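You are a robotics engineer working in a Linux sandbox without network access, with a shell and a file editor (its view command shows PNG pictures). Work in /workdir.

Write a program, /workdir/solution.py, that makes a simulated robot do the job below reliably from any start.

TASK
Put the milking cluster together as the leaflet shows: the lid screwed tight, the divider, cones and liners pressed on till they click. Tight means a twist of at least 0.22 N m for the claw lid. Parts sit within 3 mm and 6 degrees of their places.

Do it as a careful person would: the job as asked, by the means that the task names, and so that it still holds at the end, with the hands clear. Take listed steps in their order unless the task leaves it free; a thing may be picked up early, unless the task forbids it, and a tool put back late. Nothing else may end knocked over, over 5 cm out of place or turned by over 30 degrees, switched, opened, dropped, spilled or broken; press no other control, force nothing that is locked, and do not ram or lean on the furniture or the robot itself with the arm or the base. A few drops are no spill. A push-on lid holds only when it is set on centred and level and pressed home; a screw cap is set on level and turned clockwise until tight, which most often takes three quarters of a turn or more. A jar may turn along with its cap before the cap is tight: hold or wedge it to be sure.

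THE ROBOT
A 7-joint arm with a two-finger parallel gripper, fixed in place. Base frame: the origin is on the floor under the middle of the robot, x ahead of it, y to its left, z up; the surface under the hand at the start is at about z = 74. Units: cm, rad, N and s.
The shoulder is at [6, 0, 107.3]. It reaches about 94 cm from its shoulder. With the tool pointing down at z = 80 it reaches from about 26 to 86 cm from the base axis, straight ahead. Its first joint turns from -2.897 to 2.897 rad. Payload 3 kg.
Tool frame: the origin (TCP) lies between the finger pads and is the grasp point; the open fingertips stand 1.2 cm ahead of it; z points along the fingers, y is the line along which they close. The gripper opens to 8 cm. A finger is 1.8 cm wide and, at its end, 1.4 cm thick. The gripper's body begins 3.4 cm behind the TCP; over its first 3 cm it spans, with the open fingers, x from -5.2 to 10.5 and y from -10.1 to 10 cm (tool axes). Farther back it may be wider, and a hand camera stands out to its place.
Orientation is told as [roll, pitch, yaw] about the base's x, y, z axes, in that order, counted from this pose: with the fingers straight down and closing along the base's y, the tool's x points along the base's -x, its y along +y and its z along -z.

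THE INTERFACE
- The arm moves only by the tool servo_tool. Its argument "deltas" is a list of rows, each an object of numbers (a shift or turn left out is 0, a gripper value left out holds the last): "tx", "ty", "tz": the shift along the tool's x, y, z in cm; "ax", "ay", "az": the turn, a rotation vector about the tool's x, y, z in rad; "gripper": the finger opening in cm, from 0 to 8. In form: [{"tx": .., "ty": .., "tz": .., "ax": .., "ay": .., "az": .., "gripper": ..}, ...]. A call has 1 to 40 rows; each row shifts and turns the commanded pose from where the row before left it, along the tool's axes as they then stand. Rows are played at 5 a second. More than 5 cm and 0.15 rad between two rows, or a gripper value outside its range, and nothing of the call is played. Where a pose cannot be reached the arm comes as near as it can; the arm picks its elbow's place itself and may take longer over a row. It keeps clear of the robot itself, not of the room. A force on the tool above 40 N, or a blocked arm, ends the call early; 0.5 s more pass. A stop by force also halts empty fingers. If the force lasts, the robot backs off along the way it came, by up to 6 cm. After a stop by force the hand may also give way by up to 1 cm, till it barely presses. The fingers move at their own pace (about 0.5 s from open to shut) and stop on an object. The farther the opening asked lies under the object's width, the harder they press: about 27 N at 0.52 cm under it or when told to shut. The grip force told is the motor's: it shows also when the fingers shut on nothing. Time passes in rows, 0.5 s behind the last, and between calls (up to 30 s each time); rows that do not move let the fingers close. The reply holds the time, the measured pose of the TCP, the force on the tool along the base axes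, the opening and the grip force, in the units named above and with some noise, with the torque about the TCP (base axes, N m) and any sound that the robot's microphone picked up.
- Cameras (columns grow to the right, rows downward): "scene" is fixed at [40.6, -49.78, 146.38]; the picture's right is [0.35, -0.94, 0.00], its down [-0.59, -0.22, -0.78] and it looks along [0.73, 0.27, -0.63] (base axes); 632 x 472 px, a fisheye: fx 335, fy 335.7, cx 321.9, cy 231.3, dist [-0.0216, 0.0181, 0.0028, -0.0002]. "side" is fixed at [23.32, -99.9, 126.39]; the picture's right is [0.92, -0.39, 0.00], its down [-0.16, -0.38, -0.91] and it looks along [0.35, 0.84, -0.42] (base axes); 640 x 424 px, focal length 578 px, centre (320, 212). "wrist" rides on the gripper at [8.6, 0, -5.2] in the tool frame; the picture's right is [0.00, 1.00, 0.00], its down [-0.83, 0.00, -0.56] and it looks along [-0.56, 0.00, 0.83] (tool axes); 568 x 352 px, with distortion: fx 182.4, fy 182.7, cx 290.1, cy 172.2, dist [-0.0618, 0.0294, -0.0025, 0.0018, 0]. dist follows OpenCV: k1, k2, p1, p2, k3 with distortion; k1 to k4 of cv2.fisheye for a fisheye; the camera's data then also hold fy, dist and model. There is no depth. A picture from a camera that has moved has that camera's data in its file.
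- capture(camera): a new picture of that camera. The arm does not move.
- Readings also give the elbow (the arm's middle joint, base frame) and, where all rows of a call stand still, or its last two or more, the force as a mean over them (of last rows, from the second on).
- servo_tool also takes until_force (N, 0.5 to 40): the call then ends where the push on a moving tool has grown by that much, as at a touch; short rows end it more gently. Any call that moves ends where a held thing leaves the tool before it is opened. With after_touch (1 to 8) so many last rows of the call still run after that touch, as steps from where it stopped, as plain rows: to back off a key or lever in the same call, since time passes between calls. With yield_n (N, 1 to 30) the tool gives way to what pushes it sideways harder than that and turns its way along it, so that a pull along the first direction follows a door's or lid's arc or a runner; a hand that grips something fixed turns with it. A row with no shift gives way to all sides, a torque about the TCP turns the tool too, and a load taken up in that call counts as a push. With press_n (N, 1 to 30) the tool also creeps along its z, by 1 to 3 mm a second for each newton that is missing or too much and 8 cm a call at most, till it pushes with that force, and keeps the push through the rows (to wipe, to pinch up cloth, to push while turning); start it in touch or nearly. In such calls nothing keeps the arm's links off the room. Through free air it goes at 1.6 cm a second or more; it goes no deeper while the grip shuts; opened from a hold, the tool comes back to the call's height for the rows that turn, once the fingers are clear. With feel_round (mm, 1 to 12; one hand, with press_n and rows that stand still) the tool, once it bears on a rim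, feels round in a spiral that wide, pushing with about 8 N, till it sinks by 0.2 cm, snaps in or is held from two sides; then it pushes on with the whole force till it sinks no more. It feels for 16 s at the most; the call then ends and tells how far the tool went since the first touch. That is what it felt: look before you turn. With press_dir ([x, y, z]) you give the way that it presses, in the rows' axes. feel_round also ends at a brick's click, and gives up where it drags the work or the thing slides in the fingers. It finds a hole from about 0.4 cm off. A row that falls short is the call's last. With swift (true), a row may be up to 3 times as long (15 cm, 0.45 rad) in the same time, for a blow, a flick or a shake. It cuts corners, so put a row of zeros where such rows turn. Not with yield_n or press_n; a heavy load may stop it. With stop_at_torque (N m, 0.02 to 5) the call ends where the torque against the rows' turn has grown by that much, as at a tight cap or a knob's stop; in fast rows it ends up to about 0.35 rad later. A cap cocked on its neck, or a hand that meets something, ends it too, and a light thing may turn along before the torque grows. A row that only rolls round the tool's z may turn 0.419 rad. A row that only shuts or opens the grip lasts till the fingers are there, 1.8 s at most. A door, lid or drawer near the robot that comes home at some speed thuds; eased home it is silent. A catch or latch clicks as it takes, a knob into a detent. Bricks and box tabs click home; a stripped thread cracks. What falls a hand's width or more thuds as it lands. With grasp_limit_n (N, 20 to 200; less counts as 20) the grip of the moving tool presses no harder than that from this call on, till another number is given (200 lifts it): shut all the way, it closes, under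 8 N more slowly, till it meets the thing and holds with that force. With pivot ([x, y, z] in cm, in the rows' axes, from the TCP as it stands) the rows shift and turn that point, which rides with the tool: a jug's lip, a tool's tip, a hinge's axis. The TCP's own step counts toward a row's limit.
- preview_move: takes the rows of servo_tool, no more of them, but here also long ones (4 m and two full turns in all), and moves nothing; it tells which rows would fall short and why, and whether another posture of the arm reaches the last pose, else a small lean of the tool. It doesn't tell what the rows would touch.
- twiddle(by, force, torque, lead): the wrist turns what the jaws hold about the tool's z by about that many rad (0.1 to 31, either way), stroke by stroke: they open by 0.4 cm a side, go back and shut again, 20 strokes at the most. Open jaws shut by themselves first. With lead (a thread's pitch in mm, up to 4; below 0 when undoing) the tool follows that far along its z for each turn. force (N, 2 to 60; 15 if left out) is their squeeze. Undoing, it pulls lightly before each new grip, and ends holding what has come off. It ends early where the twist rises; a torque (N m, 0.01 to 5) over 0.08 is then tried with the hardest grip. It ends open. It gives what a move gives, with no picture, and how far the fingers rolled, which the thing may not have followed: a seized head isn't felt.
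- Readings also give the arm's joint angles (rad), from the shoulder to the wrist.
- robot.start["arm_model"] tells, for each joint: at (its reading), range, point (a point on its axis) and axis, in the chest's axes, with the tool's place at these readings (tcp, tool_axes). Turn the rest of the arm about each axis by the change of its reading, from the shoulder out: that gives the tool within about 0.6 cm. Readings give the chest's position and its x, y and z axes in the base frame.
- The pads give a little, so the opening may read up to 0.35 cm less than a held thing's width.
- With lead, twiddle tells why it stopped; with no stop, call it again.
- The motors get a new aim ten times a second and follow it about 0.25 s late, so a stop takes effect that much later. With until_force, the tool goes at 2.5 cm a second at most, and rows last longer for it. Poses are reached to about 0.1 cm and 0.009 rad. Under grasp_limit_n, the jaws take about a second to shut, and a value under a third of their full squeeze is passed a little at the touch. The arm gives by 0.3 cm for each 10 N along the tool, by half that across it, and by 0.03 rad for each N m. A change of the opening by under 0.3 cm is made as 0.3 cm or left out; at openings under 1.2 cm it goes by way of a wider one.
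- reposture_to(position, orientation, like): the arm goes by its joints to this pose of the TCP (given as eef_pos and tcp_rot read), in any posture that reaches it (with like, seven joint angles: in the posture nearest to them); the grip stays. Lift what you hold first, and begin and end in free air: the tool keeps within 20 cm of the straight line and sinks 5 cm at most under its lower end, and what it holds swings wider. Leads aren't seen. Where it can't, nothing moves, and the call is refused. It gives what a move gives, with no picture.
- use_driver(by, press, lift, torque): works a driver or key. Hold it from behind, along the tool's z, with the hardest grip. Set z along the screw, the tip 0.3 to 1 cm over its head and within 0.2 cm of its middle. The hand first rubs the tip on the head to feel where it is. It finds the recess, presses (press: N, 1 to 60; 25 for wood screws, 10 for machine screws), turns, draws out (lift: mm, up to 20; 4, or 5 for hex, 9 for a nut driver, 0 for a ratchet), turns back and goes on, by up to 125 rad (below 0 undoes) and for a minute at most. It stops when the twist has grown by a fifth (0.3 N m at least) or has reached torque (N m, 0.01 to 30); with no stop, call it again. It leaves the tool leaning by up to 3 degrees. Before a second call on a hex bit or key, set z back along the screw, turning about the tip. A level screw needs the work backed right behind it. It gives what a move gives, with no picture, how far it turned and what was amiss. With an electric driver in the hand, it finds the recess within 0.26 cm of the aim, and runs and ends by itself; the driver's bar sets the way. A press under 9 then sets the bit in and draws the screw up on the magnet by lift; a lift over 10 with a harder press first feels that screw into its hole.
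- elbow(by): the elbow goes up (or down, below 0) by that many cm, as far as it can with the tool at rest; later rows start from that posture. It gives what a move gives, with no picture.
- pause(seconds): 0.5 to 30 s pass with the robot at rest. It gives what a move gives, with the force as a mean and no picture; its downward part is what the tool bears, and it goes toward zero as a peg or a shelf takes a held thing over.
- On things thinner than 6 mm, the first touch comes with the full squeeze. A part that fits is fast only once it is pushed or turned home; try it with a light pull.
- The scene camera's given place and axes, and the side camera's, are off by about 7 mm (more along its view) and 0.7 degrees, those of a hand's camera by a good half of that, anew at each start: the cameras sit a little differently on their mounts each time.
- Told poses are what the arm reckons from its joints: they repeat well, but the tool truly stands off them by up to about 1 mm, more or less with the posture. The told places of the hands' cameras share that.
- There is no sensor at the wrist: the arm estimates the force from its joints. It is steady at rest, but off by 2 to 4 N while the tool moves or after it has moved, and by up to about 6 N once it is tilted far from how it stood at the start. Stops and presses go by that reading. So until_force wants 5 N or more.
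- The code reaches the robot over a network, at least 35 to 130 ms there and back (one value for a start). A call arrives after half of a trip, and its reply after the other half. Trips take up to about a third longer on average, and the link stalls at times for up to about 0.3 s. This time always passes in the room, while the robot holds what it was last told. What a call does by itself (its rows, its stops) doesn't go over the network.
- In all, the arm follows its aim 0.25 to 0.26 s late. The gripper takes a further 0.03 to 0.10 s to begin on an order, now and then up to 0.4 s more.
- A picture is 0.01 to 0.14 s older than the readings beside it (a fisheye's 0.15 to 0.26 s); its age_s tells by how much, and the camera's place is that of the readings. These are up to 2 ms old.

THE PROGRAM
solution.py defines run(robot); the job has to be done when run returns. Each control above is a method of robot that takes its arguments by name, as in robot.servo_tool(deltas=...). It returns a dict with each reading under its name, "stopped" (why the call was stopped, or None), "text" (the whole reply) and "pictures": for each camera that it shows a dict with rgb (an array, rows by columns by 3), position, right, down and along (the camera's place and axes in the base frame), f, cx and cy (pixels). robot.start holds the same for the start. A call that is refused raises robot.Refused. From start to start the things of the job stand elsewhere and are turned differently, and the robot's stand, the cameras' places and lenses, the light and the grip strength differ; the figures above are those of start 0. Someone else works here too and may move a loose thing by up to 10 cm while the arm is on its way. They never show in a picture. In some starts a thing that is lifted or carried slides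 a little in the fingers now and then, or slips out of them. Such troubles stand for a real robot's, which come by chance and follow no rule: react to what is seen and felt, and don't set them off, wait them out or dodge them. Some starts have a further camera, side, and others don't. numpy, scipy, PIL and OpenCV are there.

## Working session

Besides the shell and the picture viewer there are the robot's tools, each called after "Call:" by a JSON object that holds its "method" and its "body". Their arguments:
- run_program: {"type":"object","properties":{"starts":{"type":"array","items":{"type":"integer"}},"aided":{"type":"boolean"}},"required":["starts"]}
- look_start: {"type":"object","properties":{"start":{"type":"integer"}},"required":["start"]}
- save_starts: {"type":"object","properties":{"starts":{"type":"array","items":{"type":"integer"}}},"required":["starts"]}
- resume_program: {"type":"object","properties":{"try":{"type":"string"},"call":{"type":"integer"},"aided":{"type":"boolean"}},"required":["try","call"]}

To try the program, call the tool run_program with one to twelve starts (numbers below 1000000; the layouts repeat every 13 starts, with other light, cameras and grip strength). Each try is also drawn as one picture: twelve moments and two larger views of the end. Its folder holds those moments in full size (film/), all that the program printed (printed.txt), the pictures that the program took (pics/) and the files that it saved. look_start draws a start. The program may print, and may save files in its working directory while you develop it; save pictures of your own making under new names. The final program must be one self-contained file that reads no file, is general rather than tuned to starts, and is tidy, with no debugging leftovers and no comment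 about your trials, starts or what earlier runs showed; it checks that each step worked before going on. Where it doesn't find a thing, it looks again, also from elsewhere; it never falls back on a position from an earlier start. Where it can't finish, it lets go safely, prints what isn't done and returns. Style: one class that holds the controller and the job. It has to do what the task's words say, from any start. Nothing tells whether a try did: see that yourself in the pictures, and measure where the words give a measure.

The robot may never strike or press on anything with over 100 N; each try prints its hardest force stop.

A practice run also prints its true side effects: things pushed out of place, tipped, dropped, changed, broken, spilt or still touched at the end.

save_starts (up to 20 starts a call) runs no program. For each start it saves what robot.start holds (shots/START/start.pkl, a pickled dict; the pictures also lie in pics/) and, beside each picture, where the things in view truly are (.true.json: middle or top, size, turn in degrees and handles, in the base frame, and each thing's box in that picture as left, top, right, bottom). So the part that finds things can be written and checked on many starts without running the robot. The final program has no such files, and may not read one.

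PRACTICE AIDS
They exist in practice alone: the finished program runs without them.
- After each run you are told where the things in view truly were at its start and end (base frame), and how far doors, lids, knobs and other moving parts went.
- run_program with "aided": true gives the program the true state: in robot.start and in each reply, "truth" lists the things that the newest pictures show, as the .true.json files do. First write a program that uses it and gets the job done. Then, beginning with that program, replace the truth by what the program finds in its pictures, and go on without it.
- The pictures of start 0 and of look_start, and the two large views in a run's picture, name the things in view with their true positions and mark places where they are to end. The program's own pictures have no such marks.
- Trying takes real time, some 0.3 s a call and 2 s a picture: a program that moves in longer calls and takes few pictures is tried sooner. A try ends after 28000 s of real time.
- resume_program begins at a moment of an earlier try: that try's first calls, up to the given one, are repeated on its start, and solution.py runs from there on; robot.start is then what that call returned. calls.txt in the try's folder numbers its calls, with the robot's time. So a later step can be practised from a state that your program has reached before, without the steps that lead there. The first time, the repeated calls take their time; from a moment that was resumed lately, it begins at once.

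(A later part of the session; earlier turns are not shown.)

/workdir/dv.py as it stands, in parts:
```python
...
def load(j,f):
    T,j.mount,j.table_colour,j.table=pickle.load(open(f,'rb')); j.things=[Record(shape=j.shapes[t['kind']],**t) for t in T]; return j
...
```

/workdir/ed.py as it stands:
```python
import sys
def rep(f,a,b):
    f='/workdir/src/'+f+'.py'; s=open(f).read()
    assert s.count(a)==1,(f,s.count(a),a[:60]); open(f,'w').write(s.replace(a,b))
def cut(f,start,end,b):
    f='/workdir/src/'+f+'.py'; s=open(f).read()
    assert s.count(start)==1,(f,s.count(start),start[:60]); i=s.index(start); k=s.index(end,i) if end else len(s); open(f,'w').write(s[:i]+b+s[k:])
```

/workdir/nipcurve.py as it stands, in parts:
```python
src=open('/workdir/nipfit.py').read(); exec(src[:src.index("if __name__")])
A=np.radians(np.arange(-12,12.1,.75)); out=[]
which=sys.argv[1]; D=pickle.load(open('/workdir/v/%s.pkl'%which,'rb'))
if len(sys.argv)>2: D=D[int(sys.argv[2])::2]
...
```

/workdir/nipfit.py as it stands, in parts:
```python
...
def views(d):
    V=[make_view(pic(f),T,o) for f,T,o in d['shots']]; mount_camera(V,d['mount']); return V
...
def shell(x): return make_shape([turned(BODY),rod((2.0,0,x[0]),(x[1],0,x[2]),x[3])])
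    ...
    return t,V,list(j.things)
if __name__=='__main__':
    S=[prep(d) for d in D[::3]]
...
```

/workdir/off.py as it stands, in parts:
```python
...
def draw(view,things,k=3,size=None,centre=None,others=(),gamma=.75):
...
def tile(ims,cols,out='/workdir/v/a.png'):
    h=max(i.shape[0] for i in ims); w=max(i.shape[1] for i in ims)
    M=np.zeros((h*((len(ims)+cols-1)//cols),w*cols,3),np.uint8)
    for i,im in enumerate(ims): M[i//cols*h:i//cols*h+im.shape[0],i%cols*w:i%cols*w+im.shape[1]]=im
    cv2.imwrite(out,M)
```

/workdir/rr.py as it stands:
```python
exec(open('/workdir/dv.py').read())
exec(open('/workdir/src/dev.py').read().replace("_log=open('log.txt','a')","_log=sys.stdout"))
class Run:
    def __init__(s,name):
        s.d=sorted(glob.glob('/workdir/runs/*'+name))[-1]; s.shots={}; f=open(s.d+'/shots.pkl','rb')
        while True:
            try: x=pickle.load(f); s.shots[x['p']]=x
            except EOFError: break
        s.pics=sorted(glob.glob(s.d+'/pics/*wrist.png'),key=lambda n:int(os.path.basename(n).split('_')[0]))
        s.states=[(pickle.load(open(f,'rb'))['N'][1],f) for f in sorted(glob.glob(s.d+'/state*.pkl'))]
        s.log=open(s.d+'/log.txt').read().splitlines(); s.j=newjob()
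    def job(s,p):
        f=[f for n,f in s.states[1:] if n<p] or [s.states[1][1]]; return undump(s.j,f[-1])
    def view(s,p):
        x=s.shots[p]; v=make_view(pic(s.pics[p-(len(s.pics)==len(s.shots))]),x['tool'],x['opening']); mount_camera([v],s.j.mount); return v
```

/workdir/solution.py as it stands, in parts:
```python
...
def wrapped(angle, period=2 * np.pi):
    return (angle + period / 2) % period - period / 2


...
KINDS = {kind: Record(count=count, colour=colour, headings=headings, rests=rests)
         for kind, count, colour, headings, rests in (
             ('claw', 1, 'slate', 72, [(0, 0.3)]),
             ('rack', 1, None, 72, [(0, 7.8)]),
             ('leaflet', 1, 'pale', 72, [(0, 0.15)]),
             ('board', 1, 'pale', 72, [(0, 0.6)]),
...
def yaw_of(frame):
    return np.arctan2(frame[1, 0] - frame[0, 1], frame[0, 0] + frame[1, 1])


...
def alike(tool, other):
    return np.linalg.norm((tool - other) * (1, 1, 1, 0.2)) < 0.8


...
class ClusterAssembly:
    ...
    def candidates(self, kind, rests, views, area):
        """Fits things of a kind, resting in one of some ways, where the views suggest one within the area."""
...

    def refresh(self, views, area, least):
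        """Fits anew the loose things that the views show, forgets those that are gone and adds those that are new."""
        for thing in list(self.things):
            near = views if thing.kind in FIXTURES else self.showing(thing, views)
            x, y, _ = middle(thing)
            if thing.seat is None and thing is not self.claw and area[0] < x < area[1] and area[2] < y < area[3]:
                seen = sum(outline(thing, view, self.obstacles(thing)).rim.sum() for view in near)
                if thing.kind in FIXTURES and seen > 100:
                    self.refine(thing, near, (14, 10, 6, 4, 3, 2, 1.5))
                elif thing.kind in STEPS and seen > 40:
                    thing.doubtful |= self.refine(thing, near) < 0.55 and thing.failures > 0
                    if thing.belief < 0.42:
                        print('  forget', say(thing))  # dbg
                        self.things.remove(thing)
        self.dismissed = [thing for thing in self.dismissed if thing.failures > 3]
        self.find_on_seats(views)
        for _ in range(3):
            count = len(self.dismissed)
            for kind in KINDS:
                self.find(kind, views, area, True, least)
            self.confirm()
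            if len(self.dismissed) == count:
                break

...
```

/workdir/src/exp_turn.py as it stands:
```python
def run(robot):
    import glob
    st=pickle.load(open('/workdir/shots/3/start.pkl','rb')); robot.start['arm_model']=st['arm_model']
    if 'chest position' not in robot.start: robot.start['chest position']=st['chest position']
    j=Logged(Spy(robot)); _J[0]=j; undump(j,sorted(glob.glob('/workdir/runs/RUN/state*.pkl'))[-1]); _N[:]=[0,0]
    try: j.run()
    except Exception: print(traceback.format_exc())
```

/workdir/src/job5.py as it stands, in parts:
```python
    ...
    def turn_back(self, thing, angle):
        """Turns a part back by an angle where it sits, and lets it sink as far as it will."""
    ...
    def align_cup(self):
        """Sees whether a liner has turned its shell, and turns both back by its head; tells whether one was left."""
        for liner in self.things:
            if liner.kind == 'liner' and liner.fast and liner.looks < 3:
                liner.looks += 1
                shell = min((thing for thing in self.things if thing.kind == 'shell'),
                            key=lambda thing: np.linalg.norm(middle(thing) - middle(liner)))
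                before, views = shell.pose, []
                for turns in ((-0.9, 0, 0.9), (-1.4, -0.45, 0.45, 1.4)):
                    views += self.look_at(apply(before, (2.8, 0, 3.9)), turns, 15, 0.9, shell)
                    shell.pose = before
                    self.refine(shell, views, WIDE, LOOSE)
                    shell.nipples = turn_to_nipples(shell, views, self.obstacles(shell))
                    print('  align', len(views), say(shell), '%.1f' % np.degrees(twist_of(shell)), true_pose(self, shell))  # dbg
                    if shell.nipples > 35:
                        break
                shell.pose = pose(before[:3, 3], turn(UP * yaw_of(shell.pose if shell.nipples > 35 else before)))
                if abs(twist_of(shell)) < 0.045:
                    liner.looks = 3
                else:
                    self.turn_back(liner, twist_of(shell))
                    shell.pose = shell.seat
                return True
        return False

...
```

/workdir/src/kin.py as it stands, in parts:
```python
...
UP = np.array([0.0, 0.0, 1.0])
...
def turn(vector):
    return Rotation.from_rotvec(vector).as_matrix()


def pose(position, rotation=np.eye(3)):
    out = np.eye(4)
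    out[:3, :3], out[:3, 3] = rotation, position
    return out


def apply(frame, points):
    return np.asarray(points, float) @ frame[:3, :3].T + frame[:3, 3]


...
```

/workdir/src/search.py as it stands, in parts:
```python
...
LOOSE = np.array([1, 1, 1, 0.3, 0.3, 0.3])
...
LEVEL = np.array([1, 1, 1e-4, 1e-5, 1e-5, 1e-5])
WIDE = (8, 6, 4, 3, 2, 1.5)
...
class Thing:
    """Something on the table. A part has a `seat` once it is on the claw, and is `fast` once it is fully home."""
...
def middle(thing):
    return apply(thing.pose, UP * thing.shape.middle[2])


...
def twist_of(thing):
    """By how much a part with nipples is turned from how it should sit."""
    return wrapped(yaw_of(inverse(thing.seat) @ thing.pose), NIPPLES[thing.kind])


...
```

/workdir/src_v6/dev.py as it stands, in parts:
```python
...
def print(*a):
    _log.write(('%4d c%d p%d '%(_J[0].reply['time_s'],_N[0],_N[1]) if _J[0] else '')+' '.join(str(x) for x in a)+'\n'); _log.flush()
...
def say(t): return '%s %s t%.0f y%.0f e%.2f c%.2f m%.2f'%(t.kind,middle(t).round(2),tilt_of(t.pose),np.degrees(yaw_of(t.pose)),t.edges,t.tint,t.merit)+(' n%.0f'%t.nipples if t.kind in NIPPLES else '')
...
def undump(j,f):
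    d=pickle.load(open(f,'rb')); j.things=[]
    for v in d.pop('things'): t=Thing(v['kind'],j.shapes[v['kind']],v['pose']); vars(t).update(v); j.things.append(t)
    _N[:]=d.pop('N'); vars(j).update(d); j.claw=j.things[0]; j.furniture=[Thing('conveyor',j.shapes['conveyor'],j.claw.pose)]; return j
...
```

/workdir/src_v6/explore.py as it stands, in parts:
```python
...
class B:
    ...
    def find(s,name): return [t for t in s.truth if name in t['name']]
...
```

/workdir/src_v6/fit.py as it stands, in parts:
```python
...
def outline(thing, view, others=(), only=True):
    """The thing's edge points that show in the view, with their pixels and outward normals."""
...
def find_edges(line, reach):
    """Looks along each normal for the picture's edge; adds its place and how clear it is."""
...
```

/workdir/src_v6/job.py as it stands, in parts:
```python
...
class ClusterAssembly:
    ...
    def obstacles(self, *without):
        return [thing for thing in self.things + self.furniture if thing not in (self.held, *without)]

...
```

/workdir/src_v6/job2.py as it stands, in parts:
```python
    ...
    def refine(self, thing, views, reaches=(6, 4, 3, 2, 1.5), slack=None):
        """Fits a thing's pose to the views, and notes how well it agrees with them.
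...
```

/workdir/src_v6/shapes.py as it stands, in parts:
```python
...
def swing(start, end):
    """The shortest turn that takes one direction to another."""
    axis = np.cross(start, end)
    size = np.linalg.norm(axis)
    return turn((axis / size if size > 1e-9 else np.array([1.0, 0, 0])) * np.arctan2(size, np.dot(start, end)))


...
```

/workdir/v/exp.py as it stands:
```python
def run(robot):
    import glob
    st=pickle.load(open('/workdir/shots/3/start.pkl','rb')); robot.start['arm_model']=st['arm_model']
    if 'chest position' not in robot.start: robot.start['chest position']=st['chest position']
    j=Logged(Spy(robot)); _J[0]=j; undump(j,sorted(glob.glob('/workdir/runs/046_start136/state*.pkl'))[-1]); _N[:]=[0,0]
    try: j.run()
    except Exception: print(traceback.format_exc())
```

View /workdir/v/a.png

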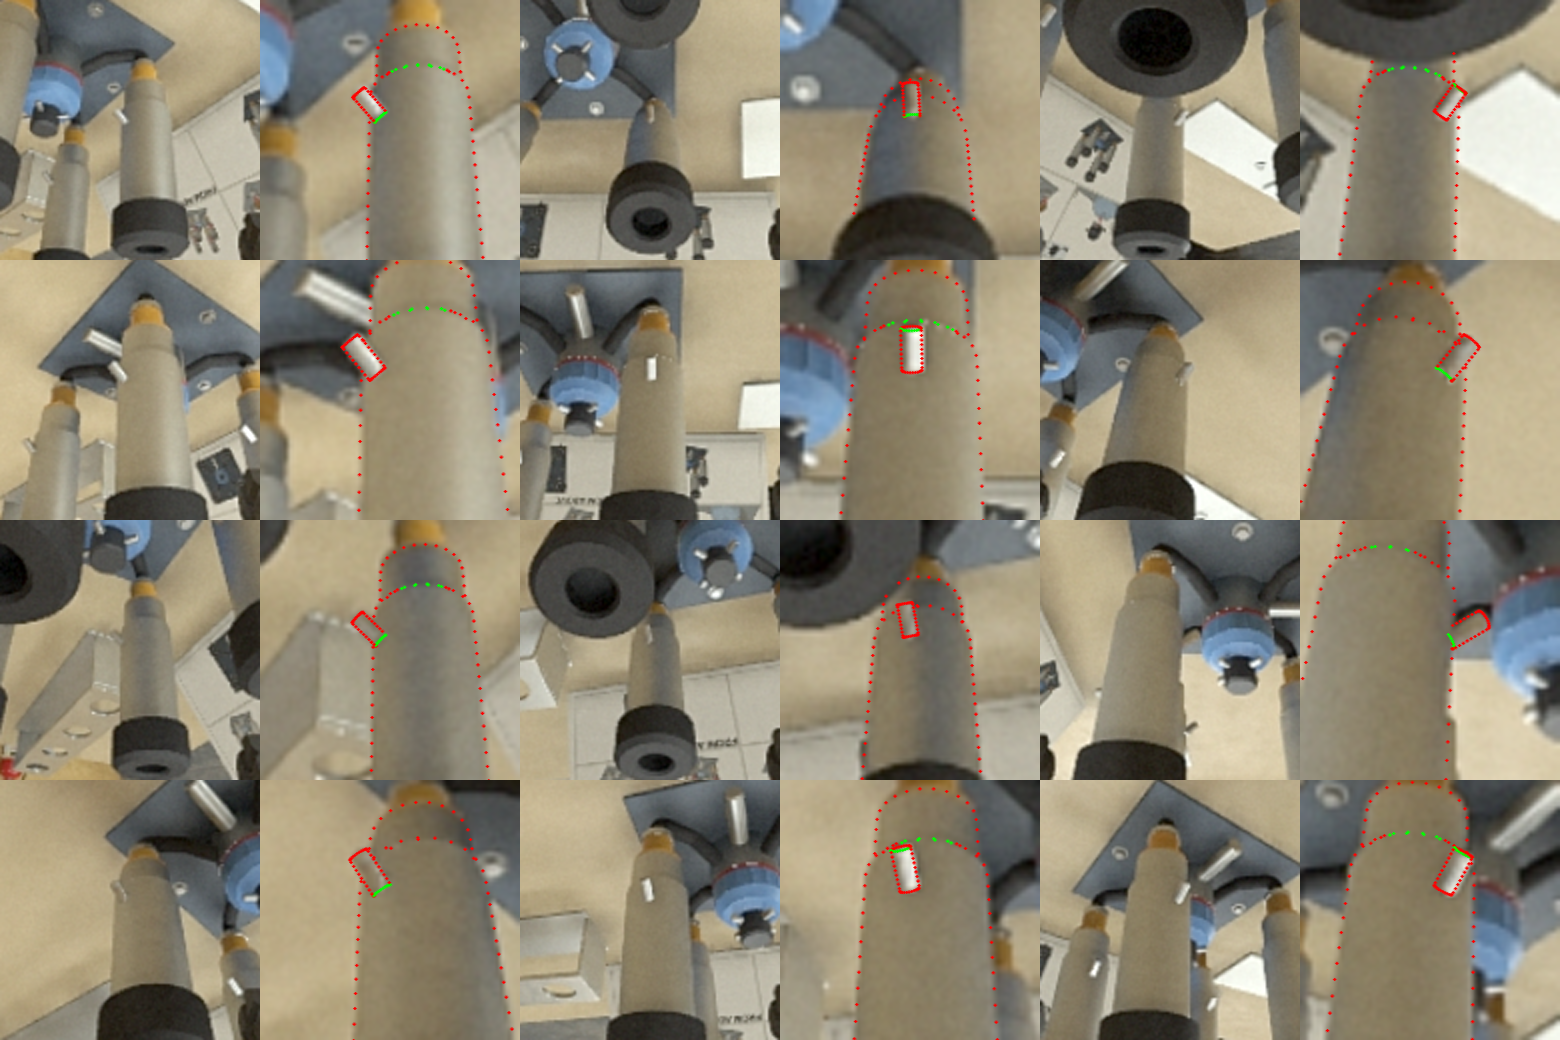

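```bash
cd /workdir && cat > nipvar.py <<'E'
src=open('/workdir/nipfit.py').read(); exec(src[:src.index("if __name__")])
A=np.arange(-12,12.1,1.); out=[]
D=pickle.load(open('/workdir/v/%s.pkl'%sys.argv[1],'rb'))[::int(sys.argv[2])]
def curve(t,base,v):
    m=[]
    for a in A:
        t.pose=base@pose(0,turn(UP*np.radians(a))); l=find_edges(outline(t,v,j.things,t.shape.piece>0),2); m.append((l.clear*np.exp(-(l.shift/1.3)**2)-.25)[l.rim].sum())
    return np.array(m)
def soft(m): w=np.maximum(m-.7*m.max(),1e-9); return (w*A).sum()/w.sum()
SOME=np.array([1,1,1e-4,.3,.3,1e-5])
for d in D:
    V=views(d)[:3]; j.table_colour=d['col']; j.things=[Thing(k,j.shapes[k],p) for k,p in d['others']]; row=[]
    start=pose(d['seat'][:3,3],turn(UP*np.radians(180)))
    def fitted(W,slack,reach=WIDE,p=start):
        t=Thing('shell',j.shapes['shell'],p); j.refine(t,W,reach,slack); return t,pose(t.pose[:3,3],swing(UP,t.pose[:3,2])@turn(UP*np.radians(180+d['yaw'])))
    for slack in (LOOSE,LEVEL,SOME):
        t,b=fitted(V,slack); row.append(soft(sum(curve(t,b,v) for v in V)))
    for slack in (LEVEL*.1,LOOSE*.1,SOME*.1):
        row.append(soft(sum(curve(*fitted([v],slack,(4,3,2,1.5)),v) for v in V)))
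    out.append(row)
out=np.array(out)
if len(out)<30: print(out.round(1))
print(sys.argv[1],'mean',out.mean(0),'sd',out.std(0),'max',np.abs(out).max(0))
E
(python nipvar.py nip2 1 & python nipvar.py nip 3; wait)
```

```text
[[ 0.   0.8  1.   1.2  1.5  1.5]
 [ 0.6  0.4  0.3  0.6  0.6  0.7]
 [-0.8 -1.2 -1.3 -1.3 -1.4 -1.4]
 [-1.1 -0.9 -0.6 -1.1 -1.  -1. ]
 [-0.8 -0.3 -0.2 -0.7 -0.8 -0.7]
 [-1.3 -1.7 -1.8 -1.9 -1.8 -1.9]
 [ 0.7  0.9  0.8  0.8  0.8  0.7]
 [-4.7 -4.6 -4.7 -4.4 -4.8 -4.9]
 [-1.5 -1.4 -1.2 -0.9 -0.7 -0.5]
 [-0.5 -0.8 -0.8 -0.5 -0.4 -0.1]
 [-1.5 -1.5 -1.4 -1.4 -1.3 -1.3]]
nip2 mean [-1.   -0.94 -0.91 -0.86 -0.85 -0.81] sd [1.38 1.46 1.47 1.47 1.58 1.61] max [4.7  4.62 4.67 4.41 4.77 4.88]
nip mean [ 0.05  0.15 -0.06 -0.04 -0.18 -0.29] sd [0.81 0.8  0.96 0.75 0.89 1.1 ] max [2.45 2.23 2.65 2.45 2.18 3.03]
```

```bash
cd /workdir && cat > alshow2.py <<'E'
exec(open('/workdir/rr.py').read())
R=Run(sys.argv[1]); ims=[]
j=undump(R.j,sorted(glob.glob(R.d+'/state*.pkl'))[-1]); j.robot=None
for ps,xy,yaw in eval(sys.argv[2]):
    t=min([t for t in j.things if t.kind=='shell'],key=lambda t:np.linalg.norm(middle(t)[:2]-xy)); V=[R.view(p) for p in ps]
    for v in V:
        t.pose=pose(t.seat[:3,3],turn(UP*np.radians(270+yaw)))
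        j.refine(t,[v],(3,2,1.5),LEVEL*.1); t.pose=pose(t.pose[:3,3],turn(UP*np.radians(270+yaw))); print(say(t),v.camera[:3,3]-middle(t))
        c=apply(t.pose,(1.,0,4.2)); ims.append(np.vstack([draw(v,[],9,52,c),draw(v,[t],9,52,c,j.obstacles(t))]))
tile(ims,3)
E
python alshow2.py 050_start135 "[((1,2,3),(73.3,-1.5),-86)]"
```

```text
shell [73.36 -1.55 86.4 ] t0 y-176 e0.84 c0.84 m1.11 n48 [-16.12  18.62  16.8 ]
shell [73.39 -1.48 86.4 ] t0 y-176 e0.56 c0.56 m1.11 n48 [-14.02   0.74  25.52]
shell [73.4  -1.51 86.4 ] t0 y-176 e0.83 c0.83 m1.11 n48 [-18.  -17.4  16.8]
```

View /workdir/v/a.png

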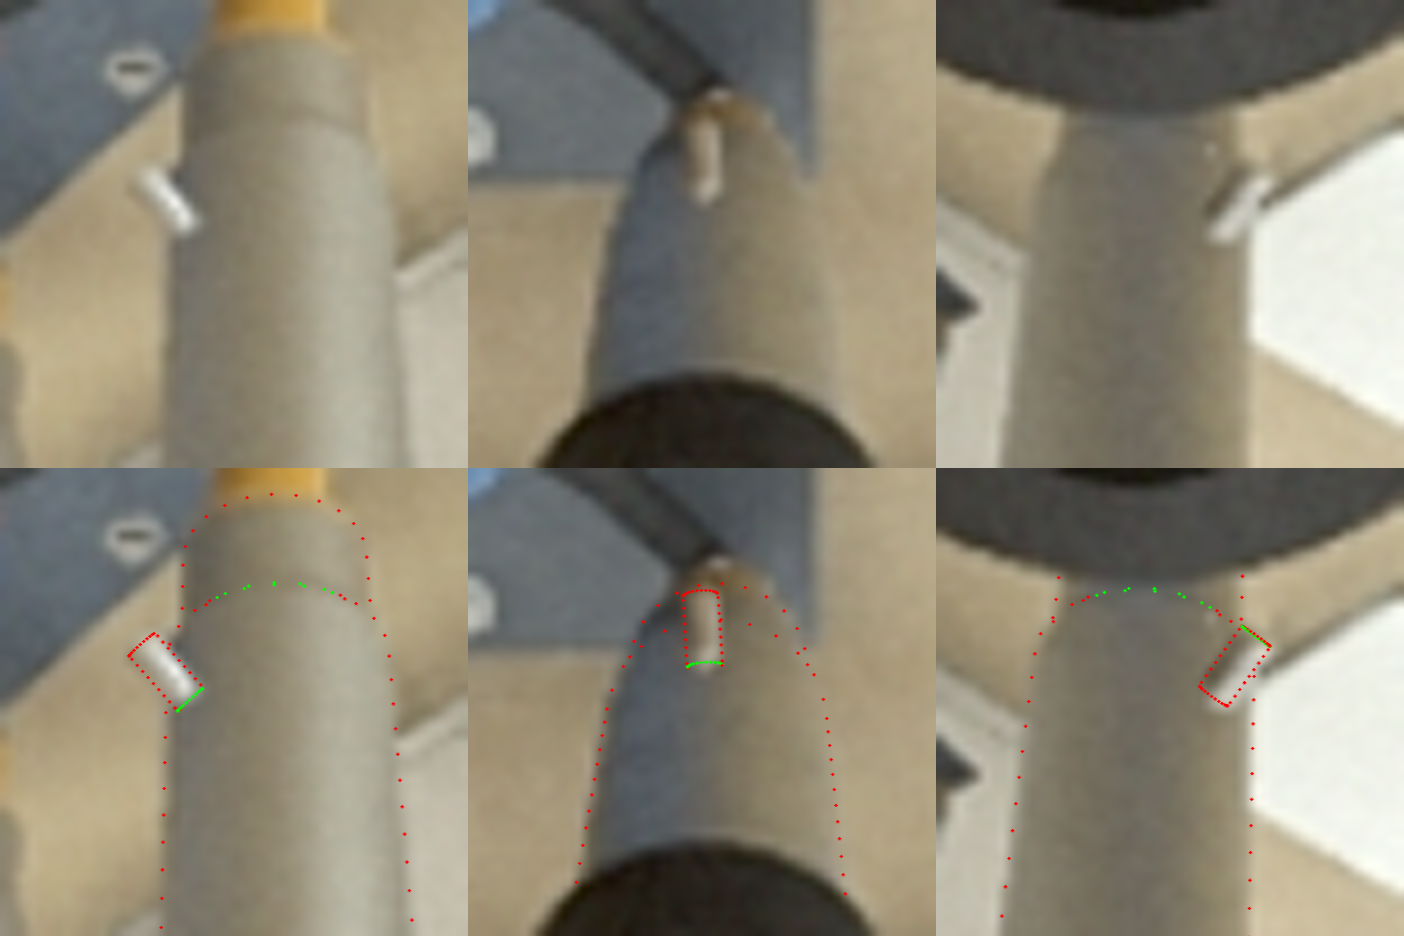

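```bash
cd /workdir && python - <<'E'
from ed import *
rep('job5',"if shell.nipples > 35:\n","if shell.nipples > 35 and abs(twist_of(shell)) < 0.04:\n")
rep('job5',"if abs(twist_of(shell)) < 0.045:","if abs(twist_of(shell)) < 0.06:")
rep('job5',"self.turn_back(liner, twist_of(shell))","self.turn_back(liner, 0.8 * twist_of(shell))")
E
cat > t_rack.py <<'E'
exec(open('/workdir/rr.py').read())
R=Run('050_start135'); j=undump(R.j,sorted(glob.glob(R.d+'/state*.pkl'))[-1]); j.robot=None
rack=[t for t in j.things if t.kind=='rack'][0]; stale=rack.pose
for ps in ((13,14,15),(16,17,18),(19,20,21)):
    V=[R.view(p) for p in ps]
    for name,p in (('stale',stale),('home',j.rack_home)):
        rack.pose=p; j.refine(rack,V,(14,10,6,4,3,2,1.5)); print(name,say(rack))
    j.things.remove(rack); t0=time.time(); j.find('rack',V,(62-18,62+18,-60,-24),True,.62); print(time.time()-t0)
    j.things=[t for t in j.things if t.kind!='rack']+[rack]
E
python t_rack.py | cut -c1-140; grep -h "found rack" runs/04[0-6]*/log.txt | sed 's/.* e\(0\.[0-9]*\) .*/\1/' | sort | tr '\n' ' '
```

```text
stale rack [ 63.13 -42.72  77.98] t0 y-3 e0.11 c0.11 m0.83
home rack [ 76.11 -42.87  77.98] t0 y-3 e0.65 c0.65 m0.83
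  found rack [ 76.1  -42.87  77.98] t0 y177 e0.65 c0.65 m0.75
0.7163825035095215
stale rack [ 63.48 -42.55  77.98] t0 y-3 e0.09 c0.09 m0.83
home rack [ 76.09 -42.89  77.98] t0 y-3 e0.66 c0.66 m0.83
  found rack [ 76.09 -42.89  77.98] t0 y177 e0.67 c0.67 m0.77
0.7067751884460449
stale rack [ 63.56 -42.52  77.98] t0 y-3 e0.10 c0.10 m0.83
home rack [ 76.08 -42.89  77.98] t0 y-3 e0.64 c0.64 m0.83
  found rack [ 76.08 -42.89  77.98] t0 y177 e0.64 c0.64 m0.74
0.6904573440551758
0.51 0.56 0.57 0.57 0.59 0.61 0.62 0.63 0.64 0.64 0.65 0.65 0.65 0.66 0.66 0.66 0.66 0.66 0.66 0.67 0.67 0.67 0.67 0.68 0.68 0.68 0.70 0.70 0.70 0.71 0.71 0.73 
```

```bash
cd /workdir && python - <<'E'
from ed import *
rep('job2',"""                    self.refine(thing, near, (14, 10, 6, 4, 3, 2, 1.5))
""","""                    if self.refine(thing, near, (14, 10, 6, 4, 3, 2, 1.5)) < 0.25 and thing.kind == 'rack':
                        self.relocate_rack(thing, views, area)
""")
rep('job2',"""    def refresh(self, views, area, least):""",'''    def relocate_rack(self, rack, views, area):
        """Looks within the area for a rack that does not show where it was. Its two ends are alike."""
        self.things.remove(rack)
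        for found in self.candidates('rack', KINDS['rack'].rests, views, area):
            if found.edges > max(0.45, rack.edges):
                yaw = yaw_of(rack.pose) + wrapped(yaw_of(found.pose) - yaw_of(rack.pose), np.pi)
                rack.pose, rack.edges = pose(found.pose[:3, 3], turn(UP * yaw)), found.edges
        self.things.append(rack)

    def refresh(self, views, area, least):''')
E
sed 's/RUN/046_start135/' src/exp_turn.py > v/exp.py; ./build.sh src/dev.py v/exp.py; sed -i 's/if shell.nipples > 35 and abs(twist_of(shell)) < 0.04:/if False:/' solution.py; grep -c "if False" solution.py
```

```text
1
```

Call:
{"method": "resume_program", "body": {"try": "046_start135", "call": 1461, "aided": true}}

```text
start 135: the program ran to its end; ended at 2178 s after 165 calls; force stops 0; side effects: none; picture: runs/051_start135/film.png
truly, at the start (base frame, cm): valve ball middle [78.3, 3.6, 75.0], turned -169.0 degrees; claw seal middle [76.8, 31.2, 75.8], turned -85.0 degrees; teat cup shell middle [67.1, -27.2, 79.9], turned 171.0 degrees; teat cup shell middle [43.4, -25.5, 79.9], turned -160.0 degrees; teat cup shell middle [52.3, -11.3, 79.9], turned -124.0 degrees; teat cup shell middle [57.2, -53.2, 79.9], turned -75.0 degrees; claw lid middle [79.9, 11.9, 76.8], turned -116.0 degrees; air divider middle [67.3, 42.1, 75.1], turned 166.0 degrees; amber sight cone middle [53.6, 21.4, 76.1], turned -120.0 degrees; teat cup liner middle [79.3, -11.2, 76.2], turned -42.0 degrees; amber sight cone middle [42.3, -5.7, 76.1], turned 25.0 degrees; teat cup liner middle [83.9, -45.7, 76.1], turned -64.0 degrees; amber sight cone middle [62.7, 10.4, 76.1], turned 32.0 degrees; teat cup liner middle [66.3, -41.9, 76.1], turned -125.0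 degrees; amber sight cone middle [67.4, 26.8, 76.1], turned -108.0 degrees; teat cup liner middle [53.2, -42.8, 76.1], turned -126.0 degrees
truly, at the end (base frame, cm): claw seal middle [67.0, -8.0, 78.7], turned -101.0 degrees; teat cup shell middle [72.9, -1.6, 86.4], turned -86.0 degrees; teat cup shell middle [72.9, -14.4, 86.4], turned -89.0 degrees; teat cup shell middle [60.0, -14.4, 86.4], turned -90.0 degrees; teat cup shell middle [60.0, -1.6, 86.4], turned -90.0 degrees; claw lid middle [67.0, -8.0, 80.9], turned 75.0 degrees; air divider middle [67.0, -8.0, 83.0], turned 91.0 degrees; amber sight cone middle [60.6, -1.6, 80.2], turned -164.0 degrees; teat cup liner middle [73.4, -14.4, 90.2], turned -101.0 degrees; amber sight cone middle [73.4, -14.4, 80.2], turned -47.0 degrees; teat cup liner middle [60.6, -14.4, 90.2], turned -45.0 degrees; amber sight cone middle [73.4, -1.6, 80.2], turned 5.0 degrees; teat cup liner middle [60.6, -1.6, 90.2], turned -92.0 degrees; amber sight cone middle [60.6, -14.4, 80.2], turned -173.0 degrees; teat cup liner middle [73.4, -1.6, 90.2], turned -107.0 degrees; liner holder middle [76.0, -43.0, 78.0], turned -93.0 degrees
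```

```bash
cd /workdir && cut -c1-170 runs/051_start135/log.txt | grep -v "push\|shut" | head -30
```

```text
1990 c14 p3   align 3 shell [73.35 -1.53 86.53] t0 y179 e0.79 c0.79 m1.11 n56 -1.5 | true-est [ 0.1  -0.09 -0.13] tilt 0 yaw -86
2015 c36 p7   align 7 shell [73.38 -1.53 86.49] t0 y-179 e0.81 c0.81 m1.11 n128 1.1 | true-est [ 0.07 -0.05 -0.1 ] tilt 0 yaw -86
2036 c53 p10   align 3 shell [60.53 -1.6  86.43] t0 y179 e0.80 c0.80 m1.13 n62 -0.9 | true-est [ 0.03 -0.01 -0.03] tilt 0 yaw -90
2056 c71 p14   align 7 shell [60.52 -1.58 86.46] t0 y179 e0.78 c0.78 m1.13 n141 -1.2 | true-est [ 0.03 -0.03 -0.06] tilt 0 yaw -90
2076 c86 p17   align 3 shell [ 73.37 -14.31  86.42] t0 y-179 e0.81 c0.81 m0.99 n51 0.6 | true-est [ 0.08 -0.08 -0.02] tilt 0 yaw -89
2098 c106 p21   align 7 shell [ 73.38 -14.35  86.48] t0 y-180 e0.83 c0.83 m0.99 n114 -0.1 | true-est [ 0.07 -0.05 -0.08] tilt 0 yaw -89
2116 c121 p24   align 3 shell [ 60.55 -14.34  86.46] t0 y178 e0.82 c0.82 m0.81 n52 -2.4 | true-est [ 0.   -0.08 -0.06] tilt 0 yaw -90
2134 c138 p28   align 7 shell [ 60.57 -14.36  86.43] t0 y179 e0.81 c0.81 m0.81 n127 -1.1 | true-est [-0.02 -0.05 -0.03] tilt 0 yaw -90
2134 c138 p28 rack [ 61.6  -42.75  74.  ] [ 76.23 -43.02  74.  ]
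2151 c147 p28   gripped p [61.37, -40.32, 82.13] F [-0.2, 1.6, 2.7] g 0.0/15.8  
2151 c147 p28 TROUBLE the fingers missed the rack [ 61.6  -42.75  77.98] p [61.37, -40.32, 82.13] F [-0.2, 1.6, 2.7] g 0.0/15.8   
2151 c147 p28 Looking again: the fingers missed the rack.
2177 c165 p31 The cluster is assembled.
2177 c165 p31 END 2177.5
```

```bash
cd /workdir && cat final.sh && ./final.sh && python lint.py solution.py | grep -v shadow; awk 'length>120' solution.py; python -c "import solution"; wc solution.py final_v6.py; diff final_v6.py solution.py | head -200
```

```text
#!/bin/sh
cd /workdir; cat src/head.py src/kin.py src/shapes.py src/fit.py src/parts.py src/search.py src/hand.py src/job*.py src/tail.py | grep -v '# dbg$' > ${1:-solution.py}
unread fields {None}
  1934  12653 104721 solution.py
  1892  12407 102371 final_v6.py
  3826  25060 207092 total
400c400
<                           (1.5, 2.3)]), rod((2.0, 0, 4.6), (3.1, 0, 3.85), 0.27)],
---
>                           (1.5, 2.3)]), rod((2.0, 0, 4.48), (3.06, 0, 3.68), 0.32)],
556c556
<         self.moves = self.failures = self.presses = 0
---
>         self.moves = self.failures = self.presses = self.looks = 0
622,625c622,626
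<     """Turns a thing about its axis to where its nipples show best; gives how clearly they show there."""
<     start, marks = thing.pose, []
<     poses = [start @ pose(0, turn(UP * angle)) for angle in np.arange(0, NIPPLES[thing.kind], 0.07)]
<     for thing.pose in poses:
---
>     """Turns a thing about its axis to the middle of where its nipples show best; gives how clearly they show."""
>     start = thing.pose
> 
>     def mark(angle):
>         thing.pose = start @ pose(0, turn(UP * angle))
627,629c628,633
<         marks.append(sum((line.clear * np.exp(-(line.shift / 1.3) ** 2) - 0.25)[line.rim].sum() for line in lines))
<     thing.pose = poses[np.argmax(marks)]
<     return max(marks)
---
>         return sum((line.clear * np.exp(-(line.shift / 1.3) ** 2) - 0.25)[line.rim].sum() for line in lines)
>     best, peak = max((mark(angle), angle) for angle in np.arange(0, NIPPLES[thing.kind], 0.07))
>     angles = peak + np.linspace(-0.16, 0.16, 17)
>     weights = np.maximum([mark(angle) - 0.7 * best for angle in angles], 1e-9)
>     thing.pose = start @ pose(0, turn(UP * np.average(angles, weights=weights)))
>     return best
1103a1108,1116
>     def relocate_rack(self, rack, views, area):
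>         """Looks within the area for a rack that does not show where it was. Its two ends are alike."""
>         self.things.remove(rack)
>         for found in self.candidates('rack', KINDS['rack'].rests, views, area):
>             if found.edges > max(0.45, rack.edges):
>                 yaw = yaw_of(rack.pose) + wrapped(yaw_of(found.pose) - yaw_of(rack.pose), np.pi)
>                 rack.pose, rack.edges = pose(found.pose[:3, 3], turn(UP * yaw)), found.edges
>         self.things.append(rack)
> 
1112c1125,1126
<                     self.refine(thing, near, (14, 10, 6, 4, 3, 2, 1.5))
---
>                     if self.refine(thing, near, (14, 10, 6, 4, 3, 2, 1.5)) < 0.25 and thing.kind == 'rack':
>                         self.relocate_rack(thing, views, area)
1570c1584
<             if not more or there and abs(off[2]) < 0.7 and (kind != 'shell' or thing.nipples > 30):
---
>             if not more or there and abs(off[2]) < 0.7 and (kind != 'shell' or thing.nipples > 35):
1616,1617c1630,1631
<     def turn_on_seat(self, thing):
<         """Turns a part where it sits until its nipples point the right way, and lets it sink as far as it will."""
---
>     def turn_back(self, thing, angle):
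>         """Turns a part back by an angle where it sits, and lets it sink as far as it will."""
1619c1633
<         half = pose(0, turn(UP * twist_of(thing) / 2))
---
>         half = pose(0, turn(UP * angle / 2))
1627a1642,1645
> 
>     def turn_on_seat(self, thing):
>         """Turns a part on its seat until its nipples point the right way."""
>         self.turn_back(thing, twist_of(thing))
1630a1649,1672
>     def align_cup(self):
>         """Sees whether a liner has turned its shell, and turns both back by its head; tells whether one was left."""
>         for liner in self.things:
>             if liner.kind == 'liner' and liner.fast and liner.looks < 3:
>                 liner.looks += 1
>                 shell = min((thing for thing in self.things if thing.kind == 'shell'),
>                             key=lambda thing: np.linalg.norm(middle(thing) - middle(liner)))
>                 before, views = shell.pose, []
>                 for turns in ((-0.9, 0, 0.9), (-1.4, -0.45, 0.45, 1.4)):
>                     views += self.look_at(apply(before, (2.8, 0, 3.9)), turns, 15, 0.9, shell)
>                     shell.pose = before
>                     self.refine(shell, views, WIDE, LOOSE)
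>                     shell.nipples = turn_to_nipples(shell, views, self.obstacles(shell))
>                     if shell.nipples > 35 and abs(twist_of(shell)) < 0.04:
>                         break
>                 shell.pose = pose(before[:3, 3], turn(UP * yaw_of(shell.pose if shell.nipples > 35 else before)))
>                 if abs(twist_of(shell)) < 0.06:
>                     liner.looks = 3
>                 else:
>                     self.turn_back(liner, 0.8 * twist_of(shell))
>                     shell.pose = shell.seat
>                 return True
>         return False
> 
1885c1927
<         for step in (self.advance, self.put_rack_back, self.leave):
---
>         for step in (self.advance, self.align_cup, self.put_rack_back, self.leave):
```

```bash
cd /workdir && cp solution.py final_v7.py && rm -rf src_v7 && cp -r src src_v7 && ls
```

```text
P.pkl
all.sh
alshow.py
alshow2.py
base.py
build.sh
c1.py
cstat.py
d1.py
d2.py
d3.py
d4.py
d5.py
d6.py
d7.py
dv.py
e.py
e1.py
e2.py
e3.py
e4.py
e5.py
ed.py
final.sh
final_v6.py
final_v7.py
geo.py
last.py
lg.sh
lib.py
lint.py
m1.py
m2.py
m3.py
m4.py
mosaic.py
mv.py
nipan.py
nipcurve.py
nipdata.py
nipdata2.py
nipeval.py
nipfit.py
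nipshow.py
nipvar.py
off.py
p1.py
p10.py
p11.py
p12.py
p13.py
p14.py
p15.py
p2.py
p3.py
p4.py
p5.py
p6.py
p7.py
p8.py
p9.py
pics
pv.py
rr.py
runs
sets.pkl
shots
sm.sh
solution.py
src
src_v0
src_v1
src_v2
src_v3
src_v4
src_v5
src_v6
src_v7
start0
t1.py
t10.py
t11.py
t12.py
t13.py
t14.py
t15.py
t16.py
t17.py
t18.py
t19.py
t2.py
t20.py
t3.py
t4.py
t5.py
t6.py
t7.py
t8.py
t9.py
t_rack.py
t_seal.py
tr.py
tt.py
v
yawdrift.py
yawhist.py
```

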